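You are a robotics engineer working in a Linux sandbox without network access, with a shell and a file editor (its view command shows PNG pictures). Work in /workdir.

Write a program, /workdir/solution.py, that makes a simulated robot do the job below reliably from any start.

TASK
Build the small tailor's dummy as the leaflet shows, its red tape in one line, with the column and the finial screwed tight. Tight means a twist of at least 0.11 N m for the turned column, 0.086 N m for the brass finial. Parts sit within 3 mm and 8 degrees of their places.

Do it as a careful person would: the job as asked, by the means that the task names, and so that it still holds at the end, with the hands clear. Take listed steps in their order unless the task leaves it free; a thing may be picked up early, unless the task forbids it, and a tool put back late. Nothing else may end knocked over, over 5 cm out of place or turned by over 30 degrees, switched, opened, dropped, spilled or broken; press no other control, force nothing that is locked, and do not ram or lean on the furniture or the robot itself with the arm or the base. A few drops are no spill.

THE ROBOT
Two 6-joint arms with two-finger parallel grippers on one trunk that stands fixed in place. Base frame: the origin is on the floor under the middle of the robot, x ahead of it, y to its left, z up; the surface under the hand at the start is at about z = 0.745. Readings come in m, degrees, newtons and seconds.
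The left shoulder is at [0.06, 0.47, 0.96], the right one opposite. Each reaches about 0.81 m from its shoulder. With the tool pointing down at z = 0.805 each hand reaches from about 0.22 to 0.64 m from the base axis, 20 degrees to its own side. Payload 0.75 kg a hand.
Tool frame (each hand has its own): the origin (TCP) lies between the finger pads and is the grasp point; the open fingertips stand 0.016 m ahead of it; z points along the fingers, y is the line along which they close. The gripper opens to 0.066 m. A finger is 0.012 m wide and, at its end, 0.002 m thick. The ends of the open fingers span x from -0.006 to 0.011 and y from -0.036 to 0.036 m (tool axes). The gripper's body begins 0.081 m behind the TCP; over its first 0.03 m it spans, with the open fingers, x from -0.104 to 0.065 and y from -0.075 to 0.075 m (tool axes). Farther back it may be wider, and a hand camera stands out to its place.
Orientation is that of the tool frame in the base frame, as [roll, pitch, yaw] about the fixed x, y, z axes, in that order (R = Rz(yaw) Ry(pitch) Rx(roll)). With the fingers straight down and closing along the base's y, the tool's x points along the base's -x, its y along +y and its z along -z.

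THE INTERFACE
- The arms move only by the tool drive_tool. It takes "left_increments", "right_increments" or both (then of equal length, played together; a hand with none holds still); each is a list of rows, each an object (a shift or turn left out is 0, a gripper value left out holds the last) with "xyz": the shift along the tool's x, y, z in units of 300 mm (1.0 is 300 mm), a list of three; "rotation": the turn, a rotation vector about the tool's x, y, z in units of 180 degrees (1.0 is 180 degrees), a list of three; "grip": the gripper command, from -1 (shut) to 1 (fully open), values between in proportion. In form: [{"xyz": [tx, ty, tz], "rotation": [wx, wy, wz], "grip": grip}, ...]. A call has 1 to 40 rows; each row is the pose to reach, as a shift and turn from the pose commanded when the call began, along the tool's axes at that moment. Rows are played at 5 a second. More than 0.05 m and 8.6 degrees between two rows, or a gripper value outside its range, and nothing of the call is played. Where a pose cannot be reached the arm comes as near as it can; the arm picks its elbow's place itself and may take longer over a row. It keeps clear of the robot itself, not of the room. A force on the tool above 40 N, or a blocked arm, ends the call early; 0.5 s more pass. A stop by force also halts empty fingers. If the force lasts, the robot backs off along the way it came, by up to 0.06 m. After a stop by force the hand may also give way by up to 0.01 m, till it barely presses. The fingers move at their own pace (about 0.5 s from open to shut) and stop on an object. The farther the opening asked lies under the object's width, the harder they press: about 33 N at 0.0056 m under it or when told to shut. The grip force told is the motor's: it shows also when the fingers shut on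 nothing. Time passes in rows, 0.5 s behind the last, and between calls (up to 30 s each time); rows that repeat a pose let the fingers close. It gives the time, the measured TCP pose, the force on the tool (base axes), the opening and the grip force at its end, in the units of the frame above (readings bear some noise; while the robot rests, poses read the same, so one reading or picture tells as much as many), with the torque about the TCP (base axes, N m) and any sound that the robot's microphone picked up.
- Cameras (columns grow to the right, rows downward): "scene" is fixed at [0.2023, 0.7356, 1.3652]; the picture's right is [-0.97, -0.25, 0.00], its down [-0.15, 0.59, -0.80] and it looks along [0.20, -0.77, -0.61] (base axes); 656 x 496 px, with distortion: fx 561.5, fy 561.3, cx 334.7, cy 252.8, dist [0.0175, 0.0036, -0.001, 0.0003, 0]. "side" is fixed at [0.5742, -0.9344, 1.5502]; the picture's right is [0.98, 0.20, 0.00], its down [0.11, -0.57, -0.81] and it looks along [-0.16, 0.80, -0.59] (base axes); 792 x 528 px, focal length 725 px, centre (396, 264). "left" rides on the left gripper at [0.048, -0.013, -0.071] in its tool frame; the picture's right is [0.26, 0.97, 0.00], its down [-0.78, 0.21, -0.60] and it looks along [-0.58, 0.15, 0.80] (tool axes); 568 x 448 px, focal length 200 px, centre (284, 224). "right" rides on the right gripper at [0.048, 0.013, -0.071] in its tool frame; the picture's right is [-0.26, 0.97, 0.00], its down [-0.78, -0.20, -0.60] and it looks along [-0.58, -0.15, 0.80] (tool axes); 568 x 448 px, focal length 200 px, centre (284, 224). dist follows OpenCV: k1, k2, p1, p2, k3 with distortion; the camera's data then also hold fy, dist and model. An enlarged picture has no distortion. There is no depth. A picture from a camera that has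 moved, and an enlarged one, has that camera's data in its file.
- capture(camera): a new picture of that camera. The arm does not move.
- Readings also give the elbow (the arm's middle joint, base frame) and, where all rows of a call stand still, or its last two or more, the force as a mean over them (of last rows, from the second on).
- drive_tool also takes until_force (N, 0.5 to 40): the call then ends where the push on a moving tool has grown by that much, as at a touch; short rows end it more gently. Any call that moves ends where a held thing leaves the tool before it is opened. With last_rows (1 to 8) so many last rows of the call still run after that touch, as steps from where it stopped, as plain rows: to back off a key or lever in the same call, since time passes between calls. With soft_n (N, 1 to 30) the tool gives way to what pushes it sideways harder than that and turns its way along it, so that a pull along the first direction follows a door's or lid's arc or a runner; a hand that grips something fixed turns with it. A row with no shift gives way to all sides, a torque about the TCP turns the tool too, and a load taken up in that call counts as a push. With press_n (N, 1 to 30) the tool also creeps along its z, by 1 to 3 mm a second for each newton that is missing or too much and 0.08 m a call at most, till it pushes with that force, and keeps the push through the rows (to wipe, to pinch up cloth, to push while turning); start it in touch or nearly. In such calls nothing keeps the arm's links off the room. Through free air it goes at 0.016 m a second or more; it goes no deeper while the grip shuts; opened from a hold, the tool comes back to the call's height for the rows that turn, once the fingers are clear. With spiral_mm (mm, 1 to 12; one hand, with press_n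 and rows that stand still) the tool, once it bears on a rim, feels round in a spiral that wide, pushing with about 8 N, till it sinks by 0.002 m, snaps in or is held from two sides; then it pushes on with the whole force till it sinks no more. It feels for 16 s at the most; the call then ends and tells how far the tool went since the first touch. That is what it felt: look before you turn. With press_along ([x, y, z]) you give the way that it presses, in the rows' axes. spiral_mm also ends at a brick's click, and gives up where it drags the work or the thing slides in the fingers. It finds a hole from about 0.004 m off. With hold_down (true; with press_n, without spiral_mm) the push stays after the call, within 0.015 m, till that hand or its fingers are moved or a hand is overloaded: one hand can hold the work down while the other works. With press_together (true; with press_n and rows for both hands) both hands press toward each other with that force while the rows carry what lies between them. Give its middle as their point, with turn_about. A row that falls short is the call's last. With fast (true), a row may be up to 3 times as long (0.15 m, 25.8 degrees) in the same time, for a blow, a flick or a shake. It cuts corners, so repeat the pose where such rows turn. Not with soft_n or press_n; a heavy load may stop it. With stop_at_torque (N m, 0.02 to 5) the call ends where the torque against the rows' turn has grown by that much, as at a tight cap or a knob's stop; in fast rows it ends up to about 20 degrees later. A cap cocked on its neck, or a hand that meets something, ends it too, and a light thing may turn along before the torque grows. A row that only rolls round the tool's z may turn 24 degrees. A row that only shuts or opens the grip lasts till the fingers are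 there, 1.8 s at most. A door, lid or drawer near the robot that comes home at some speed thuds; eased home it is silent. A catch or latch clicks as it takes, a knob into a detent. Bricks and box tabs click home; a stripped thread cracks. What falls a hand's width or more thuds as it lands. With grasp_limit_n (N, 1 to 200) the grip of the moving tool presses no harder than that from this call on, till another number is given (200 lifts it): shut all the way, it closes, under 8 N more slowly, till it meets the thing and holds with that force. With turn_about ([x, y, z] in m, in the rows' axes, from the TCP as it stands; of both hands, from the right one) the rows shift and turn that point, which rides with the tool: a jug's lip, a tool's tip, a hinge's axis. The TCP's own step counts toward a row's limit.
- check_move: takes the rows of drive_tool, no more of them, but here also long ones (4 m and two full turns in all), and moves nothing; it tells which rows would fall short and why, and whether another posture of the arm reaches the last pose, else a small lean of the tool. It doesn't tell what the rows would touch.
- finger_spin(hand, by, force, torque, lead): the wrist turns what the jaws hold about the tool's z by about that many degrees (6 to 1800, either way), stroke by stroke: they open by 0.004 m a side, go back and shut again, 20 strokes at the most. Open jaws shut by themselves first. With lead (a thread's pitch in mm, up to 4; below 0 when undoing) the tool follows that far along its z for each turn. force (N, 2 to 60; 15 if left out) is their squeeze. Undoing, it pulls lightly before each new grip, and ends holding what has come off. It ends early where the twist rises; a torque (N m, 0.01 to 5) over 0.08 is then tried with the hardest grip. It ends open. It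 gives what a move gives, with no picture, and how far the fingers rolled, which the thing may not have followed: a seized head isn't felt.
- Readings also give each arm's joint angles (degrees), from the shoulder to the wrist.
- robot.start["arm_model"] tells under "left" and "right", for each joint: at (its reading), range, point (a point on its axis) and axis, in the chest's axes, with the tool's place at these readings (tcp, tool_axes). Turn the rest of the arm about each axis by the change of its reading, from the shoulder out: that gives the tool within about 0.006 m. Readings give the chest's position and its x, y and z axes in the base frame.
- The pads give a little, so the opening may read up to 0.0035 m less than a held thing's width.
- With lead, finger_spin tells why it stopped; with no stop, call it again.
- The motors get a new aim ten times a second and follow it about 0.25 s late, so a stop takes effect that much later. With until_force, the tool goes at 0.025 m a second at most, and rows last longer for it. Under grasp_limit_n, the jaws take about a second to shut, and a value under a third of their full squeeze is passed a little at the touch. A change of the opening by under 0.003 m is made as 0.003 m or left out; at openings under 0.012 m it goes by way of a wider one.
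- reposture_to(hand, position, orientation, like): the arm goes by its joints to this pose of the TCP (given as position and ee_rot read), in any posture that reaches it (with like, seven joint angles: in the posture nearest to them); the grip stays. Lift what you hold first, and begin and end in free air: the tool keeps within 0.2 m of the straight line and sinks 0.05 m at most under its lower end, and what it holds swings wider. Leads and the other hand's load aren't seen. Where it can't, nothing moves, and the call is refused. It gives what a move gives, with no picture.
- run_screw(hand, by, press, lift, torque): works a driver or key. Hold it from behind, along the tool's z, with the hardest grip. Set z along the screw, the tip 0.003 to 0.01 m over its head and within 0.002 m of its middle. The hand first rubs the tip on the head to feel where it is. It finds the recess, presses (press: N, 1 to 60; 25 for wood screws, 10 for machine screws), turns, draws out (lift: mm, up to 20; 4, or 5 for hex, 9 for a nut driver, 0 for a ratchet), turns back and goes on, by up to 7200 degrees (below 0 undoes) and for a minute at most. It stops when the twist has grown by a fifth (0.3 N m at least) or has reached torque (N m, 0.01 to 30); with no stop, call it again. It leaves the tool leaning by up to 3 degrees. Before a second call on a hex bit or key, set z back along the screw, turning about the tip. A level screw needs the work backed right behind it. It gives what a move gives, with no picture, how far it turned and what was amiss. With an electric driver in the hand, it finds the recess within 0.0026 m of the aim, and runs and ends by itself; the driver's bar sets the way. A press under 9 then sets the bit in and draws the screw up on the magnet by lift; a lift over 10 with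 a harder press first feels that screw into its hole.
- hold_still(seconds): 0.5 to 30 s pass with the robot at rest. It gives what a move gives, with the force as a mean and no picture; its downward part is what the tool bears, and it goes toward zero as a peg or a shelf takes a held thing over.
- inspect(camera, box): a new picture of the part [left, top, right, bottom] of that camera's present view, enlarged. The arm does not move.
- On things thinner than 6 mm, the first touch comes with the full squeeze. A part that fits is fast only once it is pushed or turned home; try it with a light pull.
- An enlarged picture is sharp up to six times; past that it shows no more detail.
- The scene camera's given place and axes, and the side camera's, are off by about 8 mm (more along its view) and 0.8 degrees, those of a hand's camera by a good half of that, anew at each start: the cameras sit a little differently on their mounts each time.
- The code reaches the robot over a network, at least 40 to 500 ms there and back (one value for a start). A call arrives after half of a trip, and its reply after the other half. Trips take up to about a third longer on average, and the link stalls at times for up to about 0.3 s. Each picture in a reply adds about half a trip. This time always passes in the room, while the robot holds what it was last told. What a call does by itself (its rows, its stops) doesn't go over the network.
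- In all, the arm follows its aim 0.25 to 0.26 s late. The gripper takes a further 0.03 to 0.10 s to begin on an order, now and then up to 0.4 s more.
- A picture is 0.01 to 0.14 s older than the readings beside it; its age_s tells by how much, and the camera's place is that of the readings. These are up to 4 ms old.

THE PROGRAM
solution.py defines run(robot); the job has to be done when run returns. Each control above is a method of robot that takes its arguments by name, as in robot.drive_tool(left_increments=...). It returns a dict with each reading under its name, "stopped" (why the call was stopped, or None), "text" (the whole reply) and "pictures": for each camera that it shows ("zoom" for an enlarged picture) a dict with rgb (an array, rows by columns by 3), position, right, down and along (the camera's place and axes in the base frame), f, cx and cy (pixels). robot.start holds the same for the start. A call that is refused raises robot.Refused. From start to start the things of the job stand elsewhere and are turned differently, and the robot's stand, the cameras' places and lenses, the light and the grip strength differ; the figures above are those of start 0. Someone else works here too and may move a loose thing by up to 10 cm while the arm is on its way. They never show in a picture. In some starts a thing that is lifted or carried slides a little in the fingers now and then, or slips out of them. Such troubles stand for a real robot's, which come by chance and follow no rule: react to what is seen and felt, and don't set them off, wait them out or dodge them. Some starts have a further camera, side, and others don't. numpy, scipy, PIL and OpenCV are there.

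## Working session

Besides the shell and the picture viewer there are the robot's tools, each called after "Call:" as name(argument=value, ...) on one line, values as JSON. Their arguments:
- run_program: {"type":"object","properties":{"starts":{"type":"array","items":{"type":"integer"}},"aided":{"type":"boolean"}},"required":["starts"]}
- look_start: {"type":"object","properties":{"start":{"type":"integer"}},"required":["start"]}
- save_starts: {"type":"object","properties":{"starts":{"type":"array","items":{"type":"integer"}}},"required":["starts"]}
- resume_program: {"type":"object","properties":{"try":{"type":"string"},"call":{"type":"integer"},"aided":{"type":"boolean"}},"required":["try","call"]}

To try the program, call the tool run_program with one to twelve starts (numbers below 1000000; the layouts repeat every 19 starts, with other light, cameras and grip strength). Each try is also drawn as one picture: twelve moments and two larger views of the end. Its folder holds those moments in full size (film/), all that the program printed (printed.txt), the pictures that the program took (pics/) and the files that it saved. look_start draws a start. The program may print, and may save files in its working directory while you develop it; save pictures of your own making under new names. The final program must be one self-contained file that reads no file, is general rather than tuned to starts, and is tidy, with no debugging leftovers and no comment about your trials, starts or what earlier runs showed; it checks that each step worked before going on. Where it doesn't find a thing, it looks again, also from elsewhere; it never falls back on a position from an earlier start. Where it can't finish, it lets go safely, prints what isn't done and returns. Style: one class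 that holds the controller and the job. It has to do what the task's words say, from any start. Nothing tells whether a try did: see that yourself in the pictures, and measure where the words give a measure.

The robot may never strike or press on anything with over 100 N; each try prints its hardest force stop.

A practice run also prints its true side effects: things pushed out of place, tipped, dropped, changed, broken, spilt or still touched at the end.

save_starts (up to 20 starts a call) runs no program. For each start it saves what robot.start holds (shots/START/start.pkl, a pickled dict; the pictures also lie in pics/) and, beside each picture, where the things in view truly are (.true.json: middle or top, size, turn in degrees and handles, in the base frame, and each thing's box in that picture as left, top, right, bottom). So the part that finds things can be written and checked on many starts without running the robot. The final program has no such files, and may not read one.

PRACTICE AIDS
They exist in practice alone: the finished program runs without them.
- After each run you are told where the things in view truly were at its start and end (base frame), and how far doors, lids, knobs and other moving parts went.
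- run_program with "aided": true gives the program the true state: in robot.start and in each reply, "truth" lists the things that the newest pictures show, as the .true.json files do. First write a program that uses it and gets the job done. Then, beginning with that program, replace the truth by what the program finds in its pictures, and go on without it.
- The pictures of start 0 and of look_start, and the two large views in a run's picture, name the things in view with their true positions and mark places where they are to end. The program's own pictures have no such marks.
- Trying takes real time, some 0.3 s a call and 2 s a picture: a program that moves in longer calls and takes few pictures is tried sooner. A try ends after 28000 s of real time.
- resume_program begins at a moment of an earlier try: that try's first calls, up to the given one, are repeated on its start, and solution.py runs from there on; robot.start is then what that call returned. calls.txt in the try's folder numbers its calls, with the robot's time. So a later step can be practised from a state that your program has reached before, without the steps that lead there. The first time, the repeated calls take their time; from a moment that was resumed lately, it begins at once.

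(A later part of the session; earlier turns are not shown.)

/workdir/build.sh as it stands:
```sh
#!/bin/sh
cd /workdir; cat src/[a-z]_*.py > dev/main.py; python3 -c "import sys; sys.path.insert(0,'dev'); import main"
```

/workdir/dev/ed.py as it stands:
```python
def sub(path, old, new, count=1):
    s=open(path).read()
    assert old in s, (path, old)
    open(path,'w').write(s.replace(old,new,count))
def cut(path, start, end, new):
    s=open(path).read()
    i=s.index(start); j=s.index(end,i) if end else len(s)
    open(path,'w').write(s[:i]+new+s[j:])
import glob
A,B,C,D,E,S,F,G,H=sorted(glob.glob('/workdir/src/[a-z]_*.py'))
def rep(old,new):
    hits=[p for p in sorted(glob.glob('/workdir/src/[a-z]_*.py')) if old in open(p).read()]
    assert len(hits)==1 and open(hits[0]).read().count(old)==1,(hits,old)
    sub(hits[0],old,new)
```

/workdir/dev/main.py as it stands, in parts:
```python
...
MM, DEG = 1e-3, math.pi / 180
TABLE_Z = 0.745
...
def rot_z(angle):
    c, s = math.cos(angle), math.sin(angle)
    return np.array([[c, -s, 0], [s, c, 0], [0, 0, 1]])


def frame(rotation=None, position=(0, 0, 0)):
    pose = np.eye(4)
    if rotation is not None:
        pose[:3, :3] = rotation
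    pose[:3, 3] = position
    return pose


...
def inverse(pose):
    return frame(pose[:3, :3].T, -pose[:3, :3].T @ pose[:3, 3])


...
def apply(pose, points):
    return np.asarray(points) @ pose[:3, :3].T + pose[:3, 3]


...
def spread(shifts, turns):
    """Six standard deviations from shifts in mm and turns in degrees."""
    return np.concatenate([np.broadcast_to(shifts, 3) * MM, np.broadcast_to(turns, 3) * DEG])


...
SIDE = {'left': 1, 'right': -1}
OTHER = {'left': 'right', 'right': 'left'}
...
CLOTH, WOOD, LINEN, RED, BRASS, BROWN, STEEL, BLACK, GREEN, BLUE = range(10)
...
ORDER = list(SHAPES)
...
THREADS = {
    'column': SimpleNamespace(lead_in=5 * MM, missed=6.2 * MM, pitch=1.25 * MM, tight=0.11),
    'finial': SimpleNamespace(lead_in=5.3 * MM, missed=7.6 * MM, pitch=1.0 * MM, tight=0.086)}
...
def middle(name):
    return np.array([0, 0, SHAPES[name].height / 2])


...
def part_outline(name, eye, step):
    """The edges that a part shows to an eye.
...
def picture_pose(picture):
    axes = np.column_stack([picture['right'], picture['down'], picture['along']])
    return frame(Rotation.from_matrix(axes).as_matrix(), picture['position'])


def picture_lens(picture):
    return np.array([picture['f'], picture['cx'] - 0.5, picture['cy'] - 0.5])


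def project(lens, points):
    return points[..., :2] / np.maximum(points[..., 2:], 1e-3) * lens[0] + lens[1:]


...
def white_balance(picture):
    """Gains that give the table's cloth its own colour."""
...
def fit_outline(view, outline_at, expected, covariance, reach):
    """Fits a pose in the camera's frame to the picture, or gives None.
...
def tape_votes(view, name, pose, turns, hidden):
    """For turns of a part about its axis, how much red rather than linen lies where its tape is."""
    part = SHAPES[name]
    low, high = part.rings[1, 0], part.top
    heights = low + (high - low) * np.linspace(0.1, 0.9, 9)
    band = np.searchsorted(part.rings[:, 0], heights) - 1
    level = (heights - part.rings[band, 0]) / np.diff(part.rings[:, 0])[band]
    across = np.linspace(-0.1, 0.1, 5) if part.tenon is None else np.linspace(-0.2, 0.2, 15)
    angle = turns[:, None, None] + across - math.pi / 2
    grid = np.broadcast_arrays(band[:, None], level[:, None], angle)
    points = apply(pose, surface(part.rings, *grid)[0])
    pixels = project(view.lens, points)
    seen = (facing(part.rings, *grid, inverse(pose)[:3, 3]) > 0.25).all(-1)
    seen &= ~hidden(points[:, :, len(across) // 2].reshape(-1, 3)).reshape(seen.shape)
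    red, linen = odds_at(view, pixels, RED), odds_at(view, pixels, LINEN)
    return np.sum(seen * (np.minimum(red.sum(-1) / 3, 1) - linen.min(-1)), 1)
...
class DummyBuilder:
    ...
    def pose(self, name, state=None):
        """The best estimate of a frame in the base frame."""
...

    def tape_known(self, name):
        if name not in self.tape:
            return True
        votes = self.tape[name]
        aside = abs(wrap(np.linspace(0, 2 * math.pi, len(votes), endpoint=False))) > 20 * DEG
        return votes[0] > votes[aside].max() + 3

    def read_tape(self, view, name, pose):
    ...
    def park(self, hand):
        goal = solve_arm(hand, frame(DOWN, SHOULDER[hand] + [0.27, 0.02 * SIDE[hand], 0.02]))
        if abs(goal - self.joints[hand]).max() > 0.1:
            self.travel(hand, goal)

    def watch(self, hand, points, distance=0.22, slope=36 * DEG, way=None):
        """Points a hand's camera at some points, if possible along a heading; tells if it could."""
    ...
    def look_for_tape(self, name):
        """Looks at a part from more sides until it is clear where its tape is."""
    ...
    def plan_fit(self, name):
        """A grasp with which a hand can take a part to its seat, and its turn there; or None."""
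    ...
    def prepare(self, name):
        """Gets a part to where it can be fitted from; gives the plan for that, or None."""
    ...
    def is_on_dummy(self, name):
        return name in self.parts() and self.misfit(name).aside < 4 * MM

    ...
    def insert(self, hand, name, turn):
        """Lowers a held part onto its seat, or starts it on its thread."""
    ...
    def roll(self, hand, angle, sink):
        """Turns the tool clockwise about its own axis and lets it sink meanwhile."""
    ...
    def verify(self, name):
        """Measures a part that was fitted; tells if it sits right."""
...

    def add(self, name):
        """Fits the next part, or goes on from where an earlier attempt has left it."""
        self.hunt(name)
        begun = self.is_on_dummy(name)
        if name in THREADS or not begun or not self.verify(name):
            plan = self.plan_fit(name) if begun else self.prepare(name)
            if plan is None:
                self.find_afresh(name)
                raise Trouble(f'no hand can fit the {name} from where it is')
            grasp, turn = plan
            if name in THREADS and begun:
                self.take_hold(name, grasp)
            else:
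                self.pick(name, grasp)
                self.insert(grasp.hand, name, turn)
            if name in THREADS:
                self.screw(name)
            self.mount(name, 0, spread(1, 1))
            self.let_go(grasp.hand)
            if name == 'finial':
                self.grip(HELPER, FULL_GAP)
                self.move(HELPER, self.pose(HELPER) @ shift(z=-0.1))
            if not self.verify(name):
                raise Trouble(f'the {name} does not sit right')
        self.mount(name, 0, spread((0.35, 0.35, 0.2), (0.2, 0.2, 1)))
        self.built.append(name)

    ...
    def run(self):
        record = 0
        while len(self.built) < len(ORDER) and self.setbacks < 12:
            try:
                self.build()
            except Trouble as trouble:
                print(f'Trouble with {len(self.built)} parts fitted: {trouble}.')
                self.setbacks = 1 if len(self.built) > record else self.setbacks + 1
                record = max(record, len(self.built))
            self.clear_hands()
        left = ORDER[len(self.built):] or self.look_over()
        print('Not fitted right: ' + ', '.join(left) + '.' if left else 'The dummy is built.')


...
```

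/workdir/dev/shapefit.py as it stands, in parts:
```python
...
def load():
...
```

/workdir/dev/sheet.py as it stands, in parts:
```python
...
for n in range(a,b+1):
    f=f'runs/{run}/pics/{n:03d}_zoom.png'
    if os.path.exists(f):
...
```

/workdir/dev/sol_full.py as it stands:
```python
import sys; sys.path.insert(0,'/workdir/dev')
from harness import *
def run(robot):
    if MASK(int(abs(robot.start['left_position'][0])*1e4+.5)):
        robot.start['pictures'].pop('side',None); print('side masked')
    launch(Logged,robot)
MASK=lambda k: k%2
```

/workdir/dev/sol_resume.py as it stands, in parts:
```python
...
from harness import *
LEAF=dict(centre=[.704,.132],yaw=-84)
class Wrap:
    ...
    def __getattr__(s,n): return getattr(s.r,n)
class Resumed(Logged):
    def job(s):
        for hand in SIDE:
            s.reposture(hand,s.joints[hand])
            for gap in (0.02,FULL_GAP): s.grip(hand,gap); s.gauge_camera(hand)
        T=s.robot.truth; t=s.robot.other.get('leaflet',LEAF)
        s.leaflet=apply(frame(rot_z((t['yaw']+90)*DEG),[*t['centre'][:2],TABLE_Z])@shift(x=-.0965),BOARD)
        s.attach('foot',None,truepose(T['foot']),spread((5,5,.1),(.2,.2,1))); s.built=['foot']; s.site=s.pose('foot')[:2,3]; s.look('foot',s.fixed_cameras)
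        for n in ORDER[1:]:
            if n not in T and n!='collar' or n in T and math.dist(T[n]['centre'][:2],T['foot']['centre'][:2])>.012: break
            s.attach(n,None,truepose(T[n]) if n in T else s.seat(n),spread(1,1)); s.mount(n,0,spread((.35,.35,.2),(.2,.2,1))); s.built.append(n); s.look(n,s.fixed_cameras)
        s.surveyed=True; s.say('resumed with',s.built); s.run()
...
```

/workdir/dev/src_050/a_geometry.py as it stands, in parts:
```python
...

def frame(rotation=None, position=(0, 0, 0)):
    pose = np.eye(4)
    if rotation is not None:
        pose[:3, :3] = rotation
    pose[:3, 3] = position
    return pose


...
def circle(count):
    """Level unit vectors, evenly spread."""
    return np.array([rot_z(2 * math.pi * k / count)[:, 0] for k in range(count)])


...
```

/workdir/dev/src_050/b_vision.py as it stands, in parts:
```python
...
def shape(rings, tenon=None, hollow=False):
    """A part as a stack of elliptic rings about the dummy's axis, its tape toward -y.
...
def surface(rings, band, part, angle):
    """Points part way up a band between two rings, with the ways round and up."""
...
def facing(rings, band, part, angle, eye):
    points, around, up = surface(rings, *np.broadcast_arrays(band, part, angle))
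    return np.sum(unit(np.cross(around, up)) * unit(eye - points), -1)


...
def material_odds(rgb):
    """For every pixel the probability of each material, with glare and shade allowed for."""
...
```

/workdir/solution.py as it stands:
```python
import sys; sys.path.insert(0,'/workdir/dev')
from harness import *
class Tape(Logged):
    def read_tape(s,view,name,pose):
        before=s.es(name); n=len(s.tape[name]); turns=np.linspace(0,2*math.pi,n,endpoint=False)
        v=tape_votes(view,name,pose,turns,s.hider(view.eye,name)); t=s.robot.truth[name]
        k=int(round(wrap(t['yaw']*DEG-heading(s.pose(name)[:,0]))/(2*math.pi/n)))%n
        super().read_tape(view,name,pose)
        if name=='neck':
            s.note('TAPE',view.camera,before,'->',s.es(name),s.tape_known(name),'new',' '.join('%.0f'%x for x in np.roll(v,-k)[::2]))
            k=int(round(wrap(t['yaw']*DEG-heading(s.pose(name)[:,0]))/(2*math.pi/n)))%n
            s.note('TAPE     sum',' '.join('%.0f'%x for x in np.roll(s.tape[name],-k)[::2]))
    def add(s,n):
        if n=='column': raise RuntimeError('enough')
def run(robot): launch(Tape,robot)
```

Call:
run_program(starts=[221], aided=true)

```text
start 221: the program ran to its end; ended at 333 s after 312 calls; force stops 0; side effects: none; picture: runs/051_start221/film.png
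truly, at the start (base frame, m): dummy foot middle [0.319, 0.247, 0.76], turned -106.0 degrees; brass collar middle [0.495, 0.303, 0.75], turned 95.0 degrees; hip block middle [0.456, -0.157, 0.772], turned -112.0 degrees; waist block middle [0.378, 0.522, 0.77], turned -73.0 degrees; chest block middle [0.331, -0.056, 0.768], turned 51.0 degrees; shoulder block middle [0.522, 0.443, 0.771], turned 24.0 degrees; neck block middle [0.353, 0.046, 0.764], turned -107.0 degrees; neck disc middle [0.473, 0.165, 0.75], turned -118.0 degrees; turned column middle [0.473, 0.071, 0.761], turned 117.0 degrees; brass finial middle [0.585, 0.213, 0.759], turned 63.0 degrees; leaflet middle [0.749, 0.175, 0.878], turned -95.0 degrees
truly, at the end (base frame, m): dummy foot middle [0.319, 0.247, 0.76], turned -106.0 degrees; brass collar middle [0.495, 0.303, 0.75], turned 95.0 degrees; hip block middle [0.267, 0.021, 0.772], turned 92.0 degrees; waist block middle [0.378, 0.522, 0.77], turned -73.0 degrees; chest block middle [0.331, -0.056, 0.768], turned 51.0 degrees; shoulder block middle [0.522, 0.443, 0.771], turned 24.0 degrees; neck block middle [0.353, 0.046, 0.764], turned -107.0 degrees; neck disc middle [0.473, 0.165, 0.75], turned -118.0 degrees; turned column middle [0.407, 0.14, 0.785], turned 137.0 degrees; brass finial middle [0.585, 0.213, 0.759], turned 63.0 degrees
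[143 t150] survey leaflet (2,-3,-1) cpu 91
[155 t165] forget column(2.8,0.3,-0.1,0.1,0.5) confirm
[155 t165] recover Trouble('the column is not where it was') confirm:1737 < take_hold:1768 < pick:1777 < relay:1804
Trouble with 1 parts fitted: the column is not where it was.
[190 t198] forget column(3.1,-0.1,-0.3,-0.1,0.5) confirm
[190 t198] recover Trouble('the column is not where it was') confirm:1737 < take_hold:1768 < pick:1777 < relay:1804
Trouble with 1 parts fitted: the column is not where it was.
[225 t231] forget column(3,-0.5,-0.5,0,0.5) confirm
[225 t231] recover Trouble('the column is not where it was') confirm:1737 < take_hold:1768 < pick:1777 < relay:1804
Trouble with 1 parts fitted: the column is not where it was.
[312 t330] EXC RuntimeError('enough') add:14 < build:2125 < build:109 < run:2168 < job:70 < launch:119
[312 t330] end cpu 124 hip 92 wai -73 che 51 sho 24 nec -107
```

```bash
cd /workdir && grep -h 'TAPE\|found.*neck\|forget' runs/051_start221/log.txt | cut -c1-230
```

```text
[28 t9] TAPE scene neck(8,-8.5,0,107,0) -> neck(8,-8.5,0,2,0) False new 1 -0 0 0 0 0 0 0 0 0 0 0 0 0 0 0 0 0 0 0 0 0 0 -3 -7 -7 -7 -7 -7 -7 -7 -7 -8 -8 -7 -1
[28 t9] TAPE     sum 1 -0 0 0 0 0 0 0 0 0 0 0 0 0 0 0 0 0 0 0 0 0 0 -3 -7 -7 -7 -7 -7 -7 -7 -7 -8 -8 -7 -1
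[29 t9] TAPE side neck(7.9,-8.3,0,1,0) -> neck(7.9,-8.3,0,1,0) True new 3 0 0 0 0 0 0 0 0 0 0 0 0 0 0 0 0 0 0 0 0 0 0 -3 -7 -7 -7 -7 -7 -7 -7 -7 -7 -7 -7 -2
[29 t9] TAPE     sum 4 -0 0 0 0 0 0 0 0 0 0 0 0 0 0 0 0 0 0 0 0 0 0 -6 -15 -14 -14 -14 -15 -15 -14 -14 -15 -15 -14 -3
[29 t9] found scene neck(7.9,-8.3,0,1,0) 
[54 t56] TAPE left neck(9.3,-2.4,-0,3,0) -> neck(9.3,-2.4,-0,3,0) True new 2 0 0 0 0 0 0 0 0 0 0 0 0 0 0 0 0 0 0 0 0 0 0 0 -2 -7 -7 -7 -7 -7 -7 -7 -8 -9 -9 -6
[54 t56] TAPE     sum 4 2 0 0 0 0 0 0 0 0 0 0 0 0 0 0 0 0 0 0 0 0 0 -1 -17 -22 -22 -22 -21 -22 -22 -22 -23 -23 -24 -16
[122 t135] TAPE right neck(6.4,-0.5,-0,3,0) -> neck(6.4,-0.5,-0,3,0) True new 0 0 0 -7 -7 -7 -7 -7 -7 -7 -7 -7 -7 -1 0 0 0 0 0 0 0 0 0 0 0 0 0 0 0 0 0 0 0 0 0 0
[122 t135] TAPE     sum 4 2 0 -7 -7 -7 -7 -7 -7 -7 -7 -7 -7 -1 0 0 0 0 0 0 0 0 0 -1 -17 -22 -22 -22 -21 -22 -22 -22 -23 -23 -24 -16
[133 t142] TAPE right neck(3,0.2,-0,2.5,0) -> neck(3,0.2,-0,2.5,0) True new 0 0 0 0 0 0 -3 -7 -7 -7 -7 -7 -7 -7 -7 -7 -7 -7 -1 0 0 0 0 0 0 0 0 0 0 0 0 0 0 0 0 0
[133 t142] TAPE     sum 4 2 0 -7 -7 -7 -10 -14 -14 -14 -14 -14 -13 -7 -7 -7 -7 -7 -1 0 0 0 0 -1 -17 -22 -22 -22 -21 -22 -22 -22 -23 -23 -24 -16
[141 t150] TAPE right neck(2.7,-0,0,2.5,0) -> neck(2.7,-0,0,2.5,0) True new 0 0 -4 -7 -7 -7 -7 -7 -7 -7 -6 -6 -6 -6 -7 -7 0 0 0 0 0 0 0 0 0 0 0 0 0 0 0 0 0 0 0 0
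[141 t150] TAPE     sum 6 -0 -9 -14 -14 -15 -21 -21 -21 -21 -20 -19 -16 -13 -14 -14 -7 -7 0 0 0 0 0 -6 -22 -21 -22 -21 -22 -22 -22 -22 -23 -24 -22 -5
[155 t165] forget column(2.8,0.3,-0.1,0.1,0.5) confirm
[190 t198] forget column(3.1,-0.1,-0.3,-0.1,0.5) confirm
[225 t231] forget column(3,-0.5,-0.5,0,0.5) confirm
```

```bash
cd /workdir && for n in 960 966 985; do cat runs/050_start221/pics/${n}_zoom.json | tr -d ' \n' | cut -c1-400; echo; done; grep -n -B9 'forget column' runs/051_start221/log.txt | cut -c1-150 | head -44
cat > dev/where.py <<'E'
import sys,json,glob,os,cv2,numpy as np
# crops of all pictures of a run that show a given point
run,out=sys.argv[1:3]; p=np.array(eval(sys.argv[3])); a,b=int(sys.argv[4]),int(sys.argv[5]); R=float(sys.argv[6]); minpx=float(sys.argv[7])
ims=[]
for n in range(a,b+1):
    f=f'runs/{run}/pics/{n:03d}_zoom'
    if not os.path.exists(f+'.png'): continue
    j=json.load(open(f+'.json')); d=p-j['position']; z=d@j['along']
    if z<.02: continue
    u,v=j['cx']+j['f']*(d@j['right'])/z,j['cy']+j['f']*(d@j['down'])/z; r=j['f']*R/z
    im=cv2.imread(f+'.png'); h,w=im.shape[:2]
    if r<minpx or not(0<u<w and 0<v<h): continue
    s=75/r; c=cv2.warpAffine(im,np.array([[s,0,75-s*u],[0,s,75-s*v]]),(150,150)); cv2.putText(c,str(n),(2,14),0,.5,(0,255,255),1); ims.append(c)
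print(len(ims)); ims=ims[:80]; ims+=[ims[0]*0]*(-len(ims)%10)
cv2.imwrite(out,np.vstack([np.hstack(ims[i:i+10]) for i in range(0,len(ims),10)]))
E
python dev/where.py 050_start221 v/w221.png '(0.353,0.046,0.762)' 0 965 0.04 45
```

```text
{"position":[0.2976,0.0014,0.8792],"right":[-0.7113,0.7023,-0.0304],"down":[0.4465,0.4849,0.7521],"along":[0.5429,0.5213,-0.6584],"f":813.5,"cx":279.9,"cy":499.9,"age_s":0.039}

{"position":[0.3103,0.0109,0.8527],"right":[-0.699,0.7149,-0.0194],"down":[0.4593,0.4696,0.7541],"along":[0.5482,0.5181,-0.6565],"f":510.4,"cx":287.8,"cy":274.9,"age_s":0.022}

{"position":[0.3671,0.2934,1.093],"right":[0.7134,-0.6978,-0.0643],"down":[-0.369,-0.4521,0.812],"along":[-0.5958,-0.5555,-0.58],"f":513.0,"cx":286.6,"cy":271.3,"age_s":0.04}

258-[141 t150] TAPE     sum 6 -0 -9 -14 -14 -15 -21 -21 -21 -21 -20 -19 -16 -13 -14 -14 -7 -7 0 0 0 0 0 -6 -22 -21 -22 -21 -22 -22 -22 -22 -23 -24 -22
259-[143 t150] survey foot(2.1,-0.7,-0.1,0,0.1) column(2.6,0,0.2,0,-0.1) collar(2.7,-0.3,0,0,0) hip(2.2,0.1,0.5,0.3,0) waist(1.7,-0.2,-0,-0.2,0) chest
260-[143 t150] survey leaflet (2,-3,-1) cpu 91
261-[144 t150] misfit column aside 272.5 above -4.0 lean 92.9 turn 0.0 column(2.6,0,0.2,0,-0.1) column [0.473, 0.071, 0.761] yaw 117.0 tilt 93 []
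262-[144 t150] take left -30 column(2.6,0,0.2,0,-0.1) column [0.473, 0.071, 0.761] yaw 117.0 tilt 93
263-[151 t163]      fit 231 left column n 49 share 0.70 sur 0.3 column(2.6,0,0.2,0,-0.1)
264-[152 t163]      fit 232 scene column n 19 share 0.76 sur 0.1 column(2.8,0.3,-0.1,0.1,0.5)
265-[154 t165]      fit 233 left column n 21 share 0.35 sur 0.1 column(2.8,0.3,-0.1,0.1,0.5)
266-[155 t165]      fit 234 left column n 22 share 0.45 sur 0.1 column(2.8,0.3,-0.1,0.1,0.5)
267:[155 t165] forget column(2.8,0.3,-0.1,0.1,0.5) confirm
--
291-[181 t189]      fit 256 scene column n 65 share 0.89 sur 0.2 column(2.6,-0.8,-0.5,-0.4,0.4)
292-[182 t189]      fit 257 side column n 95 share 0.97 sur 0.1 column(2.8,-0.7,-0.5,-0.2,0.3)
293-[182 t189] found left column(2.8,-0.6,-0.4,-0.2,0.3) lying
294-[182 t189] misfit column aside 273.1 above -4.4 lean 93.3 turn 0.0 column(2.8,-0.6,-0.4,-0.2,0.3) column [0.473, 0.071, 0.761] yaw 117.0 tilt 93 [
295-[182 t189] take left -30 column(2.8,-0.6,-0.4,-0.2,0.3) column [0.473, 0.071, 0.761] yaw 117.0 tilt 93
296-[186 t196]      fit 258 left column n 51 share 0.71 sur 0.6 column(2.8,-0.6,-0.4,-0.2,0.3)
297-[187 t196]      fit 259 scene column n 14 share 0.70 sur 0.2 column(3.1,-0.1,-0.3,-0.1,0.5)
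298-[189 t198]      fit 260 left column n 21 share 0.36 sur 0.1 column(3.1,-0.1,-0.3,-0.1,0.5)
299-[190 t198]      fit 261 left column n 21 share 0.43 sur 0.0 column(3.1,-0.1,-0.3,-0.1,0.5)
300:[190 t198] forget column(3.1,-0.1,-0.3,-0.1,0.5) confirm
--
324-[216 t222]      fit 283 scene column n 64 share 0.90 sur 0.5 column(3.6,-0.6,-0.3,-0,0.2)
325-[217 t222]      fit 284 side column n 93 share 0.95 sur 0.2 column(3,-1,-0.6,-0,0.3)
326-[217 t222] found left column(2.9,-0.9,-0.6,-0,0.2) lying
327-[217 t222] misfit column aside 273.4 above -4.5 lean 93.2 turn 0.0 column(2.9,-0.9,-0.6,-0,0.2) column [0.473, 0.071, 0.761] yaw 117.0 tilt 93 []
328-[217 t222] take left -30 column(2.9,-0.9,-0.6,-0,0.2) column [0.473, 0.071, 0.761] yaw 117.0 tilt 93
329-[221 t228]      fit 285 left column n 53 share 0.75 sur 0.2 column(2.9,-0.9,-0.6,-0,0.2)
330-[222 t228]      fit 286 scene column n 15 share 0.68 sur 0.1 column(3,-0.5,-0.5,0,0.5)
331-[224 t231]      fit 287 left column n 21 share 0.36 sur 0.1 column(3,-0.5,-0.5,0,0.5)
332-[225 t231]      fit 288 left column n 18 share 0.37 sur 0.1 column(3,-0.5,-0.5,0,0.5)
333:[225 t231] forget column(3,-0.5,-0.5,0,0.5) confirm
152
```

View /workdir/v/w221.png

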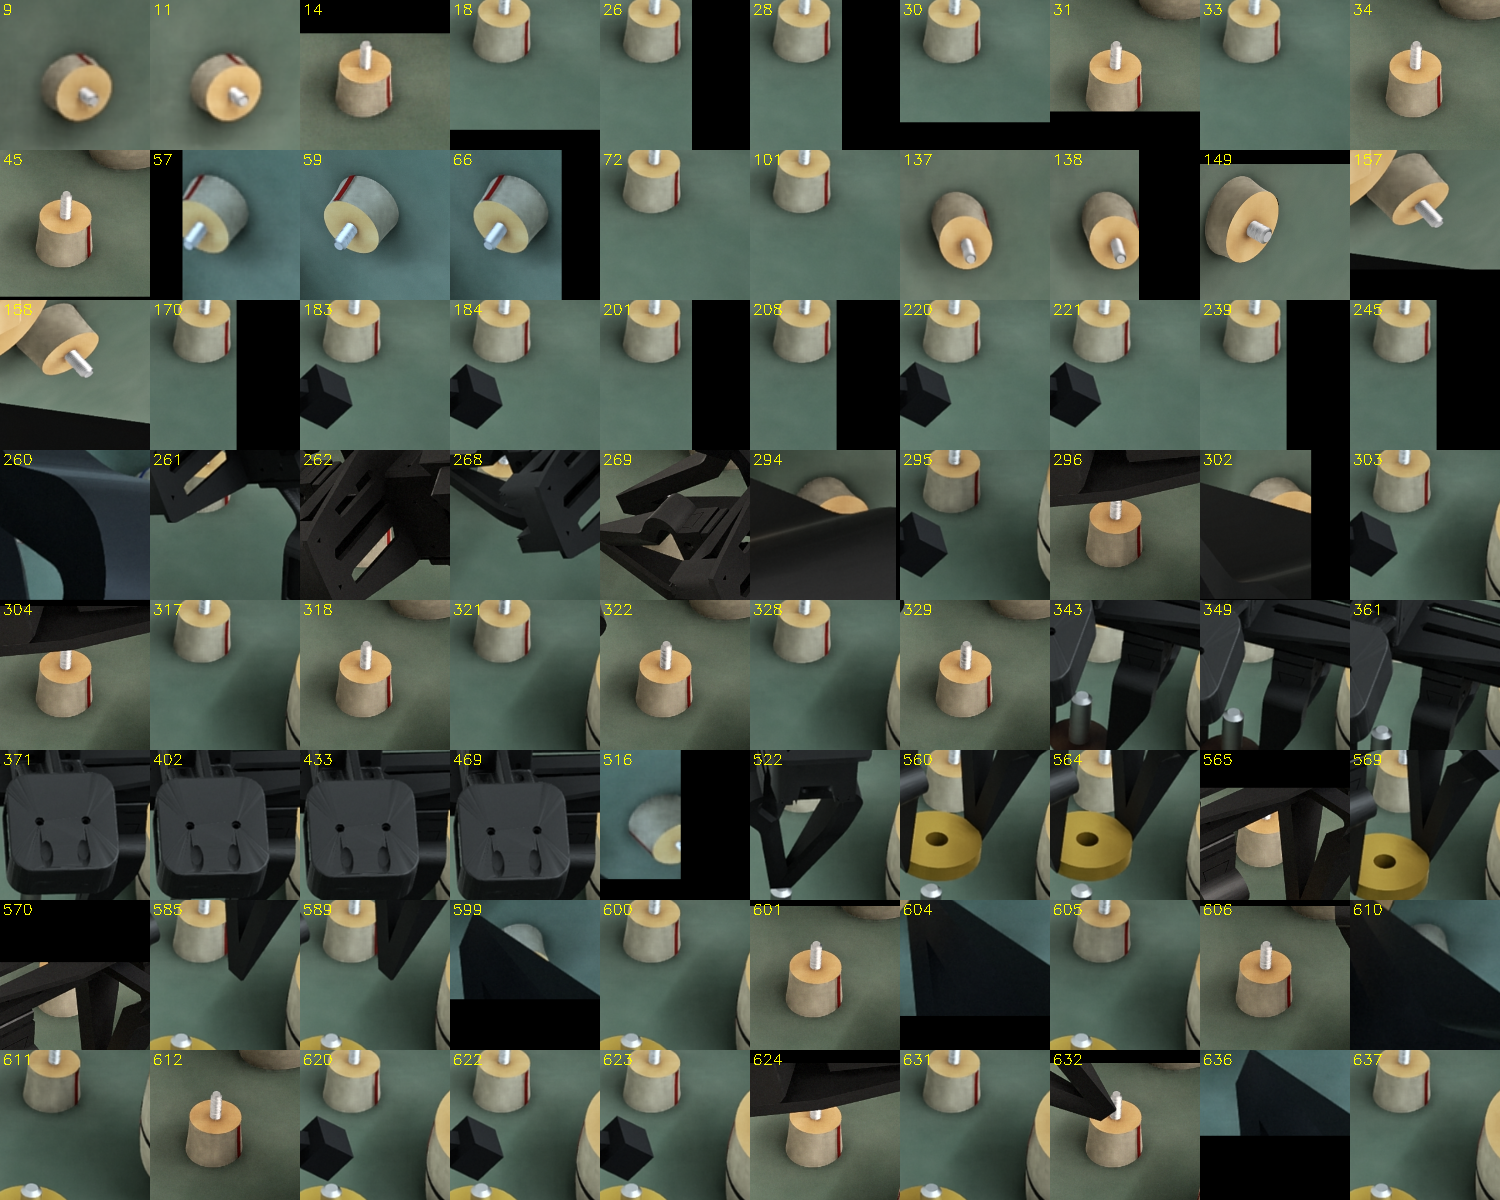

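```bash
cd /workdir && cat > dev/revote.py <<'E'
import sys,json,os; sys.path.insert(0,'/workdir/dev')
from main import *
run=sys.argv[1]; name=sys.argv[2]; xy=eval(sys.argv[3]); yaw=float(sys.argv[4]); a,b=int(sys.argv[5]),int(sys.argv[6])
def load(f):
    j=json.load(open(f+'.json')); j['rgb']=cv2.imread(f+'.png')[...,::-1]; return j
st={c:load(f'runs/{run}/pics/000_{c}') for c in ('scene','side','left','right') if os.path.exists(f'runs/{run}/pics/000_{c}.png')}
gains={c:white_balance(p) for c,p in st.items()}
P=frame(rot_z(yaw*DEG),[*xy,TABLE_Z]); turns=np.linspace(0,2*math.pi,72,endpoint=False)
for n in range(a,b+1):
    f=f'runs/{run}/pics/{n:03d}_zoom'
    if not os.path.exists(f+'.png'): continue
    j=json.load(open(f+'.json')); E=inverse(picture_pose(j))@P; c=apply(E,middle(name))
    if c[2]<.02 or j['f']*.04/c[2]<45: continue
    p=load(f); px=project(picture_lens(p),c); h,w=p['rgb'].shape[:2]
    if np.linalg.norm(px-[w/2,h/2])*c[2]/j['f']>.035: continue
    cam=next((k for k in ('scene','side') if k in st and math.dist(st[k]['position'],p['position'])<.01),None) or ('left' if p['position'][1]>-0.0 and n>160 or n<110 else 'right')
    view=SimpleNamespace(image=cv2.GaussianBlur(p['rgb'].astype(np.float32),(0,0),.7)*gains[cam],lens=picture_lens(p),odds=None)
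    def oa(pose):
        eye=inverse(pose)[:3,3]; o=part_outline(name,eye,max(7*np.linalg.norm(eye)/view.lens[0],MM)); return o[o[:,9]!=RED]
    fit=fit_outline(view,oa,E,np.diag(spread(8,(2,2,.5))**2),min(.04*view.lens[0]/c[2],150))
    if fit is None: print(n,cam,None); continue
    v=tape_votes(view,name,fit.pose,turns,lambda q:np.zeros(len(q),bool))
    print(n,cam,'n %d sh %.2f'%(fit.count,fit.share),'true',np.round(np.roll(v,3)[:7]).astype(int),'opp',np.round(v[32:46]).astype(int))
E
python dev/revote.py 050_start221 neck '(0.353,0.046)' -107 0 965
```

```text
33 scene n 53 sh 0.79 true [-6 -3  0  1  3  0  0] opp [0 0 0 0 0 0 0 0 0 0 0 0 0 0]
34 side n 79 sh 0.86 true [-7 -3  0  3  1  0  0] opp [0 0 0 0 0 0 0 0 0 0 0 0 0 0]
59 left n 82 sh 0.91 true [-8 -3  0  2  1  0  0] opp [0 0 0 0 0 0 0 0 0 0 0 0 0 0]
137 right n 40 sh 0.77 true [0 0 0 0 0 0 0] opp [0 0 0 0 0 0 0 0 0 0 0 0 0 0]
149 right n 77 sh 0.94 true [0 0 0 0 0 0 0] opp [-7 -7 -7 -7 -1  0  0  0  0  0  0  0  0  0]
158 right n 57 sh 0.83 true [0 0 0 0 0 0 0] opp [0 0 0 0 0 0 0 0 0 0 0 0 0 0]
564 scene n 38 sh 0.55 true [-3 -3 -3 -3 -3  0  0] opp [0 0 0 0 0 0 0 0 0 0 0 0 0 0]
569 scene n 33 sh 0.55 true [0 0 0 0 0 0 0] opp [0 0 0 0 0 0 0 0 0 0 0 0 0 0]
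622 scene n 54 sh 0.78 true [-6 -3 -1  1  4  0  0] opp [0 0 0 0 0 0 0 0 0 0 0 0 0 0]
654 scene n 55 sh 0.80 true [-6 -3 -1  1  4  0  0] opp [0 0 0 0 0 0 0 0 0 0 0 0 0 0]
698 scene n 9 sh 0.16 true [-7 -7 -7 -6 -3  0  0] opp [0 0 0 0 0 0 0 0 0 0 0 0 0 0]
703 scene n 11 sh 0.20 true [-6 -6 -6 -6 -2  0  0] opp [0 0 0 0 0 0 0 0 0 0 0 0 0 0]
764 side n 16 sh 0.21 true [-9 -9 -9 -9 -1  0  0] opp [0 0 0 0 0 0 0 0 0 0 0 0 0 0]
768 scene n 10 sh 0.18 true [-7 -7 -8 -7 -5  0  0] opp [0 0 0 0 0 0 0 0 0 0 0 0 0 0]
769 side n 14 sh 0.18 true [-5 -5 -5 -5 -1  0  0] opp [0 0 0 0 0 0 0 0 0 0 0 0 0 0]
783 scene n 10 sh 0.18 true [-1 -1 -1 -1 -5  0  0] opp [0 0 0 0 0 0 0 0 0 0 0 0 0 0]
818 scene n 10 sh 0.18 true [-1 -1 -1 -1 -5  0  0] opp [0 0 0 0 0 0 0 0 0 0 0 0 0 0]
823 side n 9 sh 0.11 true [-4 -4 -4 -4  0  0  0] opp [0 0 0 0 0 0 0 0 0 0 0 0 0 0]
828 side n 4 sh 0.05 true [-4 -4 -4 -4  0  0  0] opp [0 0 0 0 0 0 0 0 0 0 0 0 0 0]
839 scene n 10 sh 0.18 true [-1 -1 -1 -1 -5  0  0] opp [0 0 0 0 0 0 0 0 0 0 0 0 0 0]
844 side n 7 sh 0.09 true [-9 -9 -9 -8  0  0  0] opp [0 0 0 0 0 0 0 0 0 0 0 0 0 0]
927 side None
945 side n 13 sh 0.16 true [-8 -8 -8 -8 -1  0  0] opp [0 0 0 0 0 0 0 0 0 0 0 0 0 0]
949 side n 17 sh 0.22 true [-8 -8 -8 -8 -1  0  0] opp [0 0 0 0 0 0 0 0 0 0 0 0 0 0]
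960 left n 115 sh 0.82 true [ 0  0  0 -2 -2 -2 -8] opp [0 0 0 0 0 0 0 0 0 0 0 0 0 0]
962 left n 118 sh 0.80 true [ 0  0 -1 -2  0 -1 -7] opp [0 0 0 0 0 0 0 0 0 0 0 0 0 0]
```

```bash
cd /workdir && cat >> dev/revote.py <<'E'
    if len(sys.argv)>7 and str(n) in sys.argv[7].split(','):
        odds=material_odds(view.image); r=int(j['f']*.026/c[2]); cx,cy=project(view.lens,apply(fit.pose,middle(name))).astype(int); s=185/r
        M=np.array([[s,0,185-s*cx],[0,s,185-s*cy]]); im=cv2.warpAffine(np.clip(view.image,0,255).astype(np.uint8),M,(370,370))[...,::-1].copy()
        od=cv2.warpAffine((np.clip(odds[...,[BROWN,LINEN,RED]],0,1)*255).astype(np.uint8),M,(370,370))
        part=SHAPES[name]; hs=part.top*np.linspace(.1,.9,9); band=np.searchsorted(part.rings[:,0],hs)-1; lev=(hs-part.rings[band,0])/np.diff(part.rings[:,0])[band]
        g=np.broadcast_arrays(band[:,None],lev[:,None],np.linspace(-.1,.1,5)-math.pi/2); px=project(view.lens,apply(fit.pose,surface(part.rings,*g)[0]))
        print(np.round(view.image[px[:,2,1].round().astype(int),px[:,2,0].round().astype(int)]).astype(int).tolist())
        print(np.round(facing(part.rings,*g,inverse(fit.pose)[:3,3])[:,2],2))
        for u in px.reshape(-1,2)@M[:,:2].T+M[:,2]: cv2.circle(od,tuple(u.round().astype(int)),1,(255,255,255),-1)
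        for u in project(view.lens,apply(fit.pose,oa(fit.pose)[:,:3]))@M[:,:2].T+M[:,2]: cv2.circle(im,tuple(u.round().astype(int)),1,(255,255,0),-1)
        tiles=globals().get('tiles',[])+[np.vstack([im,od])]; cv2.imwrite('v/revote.png',np.hstack(tiles))
E
python dev/revote.py 050_start221 neck '(0.353,0.046)' -107 0 961 33,34,59,960 | grep -A2 '^33 \|^34 \|^59 \|^960 '
```

```text
33 scene n 53 sh 0.79 true [-6 -3  0  1  3  0  0] opp [0 0 0 0 0 0 0 0 0 0 0 0 0 0]
[[111, 40, 32], [118, 43, 34], [118, 32, 24], [118, 31, 23], [98, 25, 19], [219, 197, 172], [217, 200, 176], [227, 213, 193], [233, 225, 212]]
[0.43 0.4  0.4  0.39 0.4  0.39 0.39 0.39 0.39]
34 side n 79 sh 0.86 true [-7 -3  0  3  1  0  0] opp [0 0 0 0 0 0 0 0 0 0 0 0 0 0]
[[103, 18, 12], [106, 28, 20], [111, 27, 19], [111, 28, 20], [118, 22, 15], [201, 186, 165], [218, 213, 201], [192, 181, 162], [211, 206, 192]]
[0.39 0.36 0.36 0.35 0.35 0.35 0.35 0.35 0.35]
59 left n 82 sh 0.91 true [-8 -3  0  2  1  0  0] opp [0 0 0 0 0 0 0 0 0 0 0 0 0 0]
[[117, 20, 17], [123, 22, 19], [128, 22, 19], [129, 22, 18], [127, 21, 18], [221, 208, 188], [214, 208, 192], [207, 199, 182], [221, 215, 197]]
[0.38 0.35 0.35 0.34 0.34 0.36 0.36 0.36 0.37]
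--
960 left n 115 sh 0.82 true [ 0  0  0 -2 -2 -2 -8] opp [0 0 0 0 0 0 0 0 0 0 0 0 0 0]
[[124, 23, 21], [132, 26, 22], [132, 27, 23], [134, 26, 22], [135, 25, 22], [223, 215, 194], [216, 210, 195], [204, 199, 185], [220, 214, 198]]
[0.27 0.24 0.24 0.23 0.24 0.3  0.31 0.32 0.32]
```

View /workdir/v/revote.png

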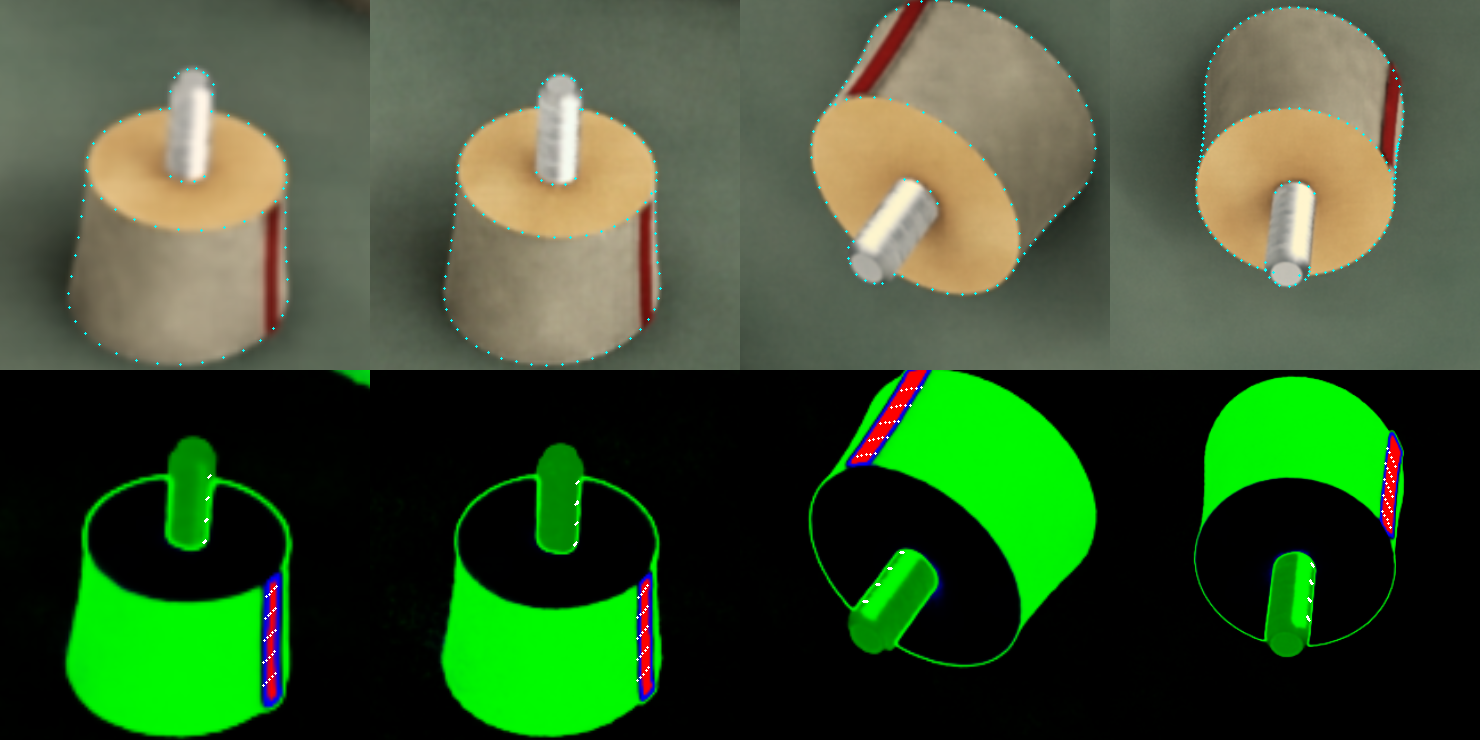

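```bash
cd /workdir && python - <<'E'
import sys; sys.path.insert(0,'dev')
from ed import *
rep("""    low, high = part.rings[1, 0], part.top
    heights = low + (high - low) * np.linspace(0.1, 0.9, 9)
""","""    heights = part.rings[1:][part.materials == LINEN, 0].max() * np.linspace(0.1, 0.9, 9)
""")
rep("""    def tape_known(self, name):
        if name not in self.tape:
""","""    def tape_known(self, name):
        \"\"\"Whether a part's tape was seen or, on an oval part, ruled out for the other side.\"\"\"
        if name not in self.tape:
""")
rep("""        return votes[0] > votes[aside].max() + 3
""","""        return votes[0] > votes[aside].max(initial=-np.inf if len(votes) == 2 else 0) + 3
""")
rep("""        begun = self.is_on_dummy(name)
        if name in THREADS or not begun or not self.verify(name):
            plan = self.plan_fit(name) if begun else self.prepare(name)
""","""        on_dummy = self.is_on_dummy(name)
        begun = on_dummy and name in THREADS
        if begun or not on_dummy or not self.examine(name):
            plan = self.plan_fit(name) if begun else self.prepare(name)
""")
rep("""            if name in THREADS and begun:
""","""            if begun:
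""")
rep("""    def add(self, name):
""",'''    def examine(self, name):
        """Looks closely at a part that was found on the dummy; tells if it sits right."""
        self.look_for_tape(name)
        for hand in SIDE:
            self.park(OTHER[hand])
            if self.watch(hand, [apply(self.pose(name), middle(name))]):
                break
        return self.verify(name) and self.tape_known(name)

    def add(self, name):
''')
rep("self.setbacks < 12:","self.setbacks < 16:")
E
./build.sh; awk 'length>100' dev/main.py; python dev/revote.py 050_start221 neck '(0.353,0.046)' -107 0 965 | grep 'sh 0.[6-9]'
python - <<'E'
s=open('/workdir/dev/sol_resume.py').read()
s=s.replace("centre=[.704,.132],yaw=-84","centre=[.749,.175],yaw=-95").replace("for n in ORDER[1:]:","for n in ORDER[1:7]:")
s=s.replace("class Resumed(Logged):\n","class Resumed(Logged):\n    patience=5\n    def add(s,n):\n        super().add(n); raise RuntimeError('enough')\n")
open('/workdir/solution.py','w').write(s)
E
```

```text
33 scene n 53 sh 0.79 true [-6  0  4  8  7  0  0] opp [0 0 0 0 0 0 0 0 0 0 0 0 0 0]
34 side n 79 sh 0.86 true [-9 -1  4  9  3  0  0] opp [0 0 0 0 0 0 0 0 0 0 0 0 0 0]
59 left n 82 sh 0.91 true [-8  0  6  9  3  0  0] opp [0 0 0 0 0 0 0 0 0 0 0 0 0 0]
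137 right n 40 sh 0.77 true [0 0 0 0 0 0 0] opp [0 0 0 0 0 0 0 0 0 0 0 0 0 0]
149 right n 77 sh 0.94 true [0 0 0 0 0 0 0] opp [-8 -8 -8 -8 -3  0  0  0  0  0  0  0  0  0]
158 right n 57 sh 0.83 true [0 0 0 0 0 0 0] opp [0 0 0 0 0 0 0 0 0 0 0 0 0 0]
622 scene n 54 sh 0.78 true [-6  0  5  7  7  0  0] opp [0 0 0 0 0 0 0 0 0 0 0 0 0 0]
654 scene n 55 sh 0.80 true [-5  0  5  7  7  0  0] opp [0 0 0 0 0 0 0 0 0 0 0 0 0 0]
960 left n 115 sh 0.82 true [ 0  0  0  0  2  2 -9] opp [0 0 0 0 0 0 0 0 0 0 0 0 0 0]
962 left n 118 sh 0.80 true [ 0  0  0  0  6  2 -8] opp [0 0 0 0 0 0 0 0 0 0 0 0 0 0]
```

Call:
resume_program(try="050_start221", call=953, aided=true)

```text
start 221: the program ran to its end; ended at 1275 s after 165 calls; force stops 0; side effects: none; picture: runs/052_start221/film.png
truly, at the start (base frame, m): dummy foot middle [0.319, 0.247, 0.76], turned -106.0 degrees; brass collar middle [0.495, 0.303, 0.75], turned 95.0 degrees; hip block middle [0.456, -0.157, 0.772], turned -112.0 degrees; waist block middle [0.378, 0.522, 0.77], turned -73.0 degrees; chest block middle [0.331, -0.056, 0.768], turned 51.0 degrees; shoulder block middle [0.522, 0.443, 0.771], turned 24.0 degrees; neck block middle [0.353, 0.046, 0.764], turned -107.0 degrees; neck disc middle [0.473, 0.165, 0.75], turned -118.0 degrees; turned column middle [0.473, 0.071, 0.761], turned 117.0 degrees; brass finial middle [0.585, 0.213, 0.759], turned 63.0 degrees; leaflet middle [0.749, 0.175, 0.878], turned -95.0 degrees
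truly, at the end (base frame, m): dummy foot middle [0.319, 0.247, 0.76], turned -106.0 degrees; hip block middle [0.32, 0.247, 0.86], turned -109.0 degrees; waist block middle [0.32, 0.247, 0.902], turned -109.0 degrees; chest block middle [0.316, 0.248, 0.941], turned -107.0 degrees; shoulder block middle [0.317, 0.248, 0.981], turned -107.0 degrees; neck block middle [0.319, 0.247, 1.016], turned -106.0 degrees; neck disc middle [0.473, 0.165, 0.75], turned -118.0 degrees; turned column middle [0.319, 0.247, 0.808], turned -127.0 degrees; brass finial middle [0.585, 0.213, 0.759], turned 63.0 degrees
[22 t1151] resumed with ['foot', 'column', 'collar', 'hip', 'waist', 'chest', 'shoulder']
[160 t1273] EXC RuntimeError('enough') add:10 < build:2135 < build:109 < run:2178 < job:21 < launch:119
[160 t1273] end cpu 46 hip -109 wai -109 che -107 sho -107 nec -106
```

```bash
cd /workdir && cp dev/sol_full.py solution.py
```

```text
(no output)
```

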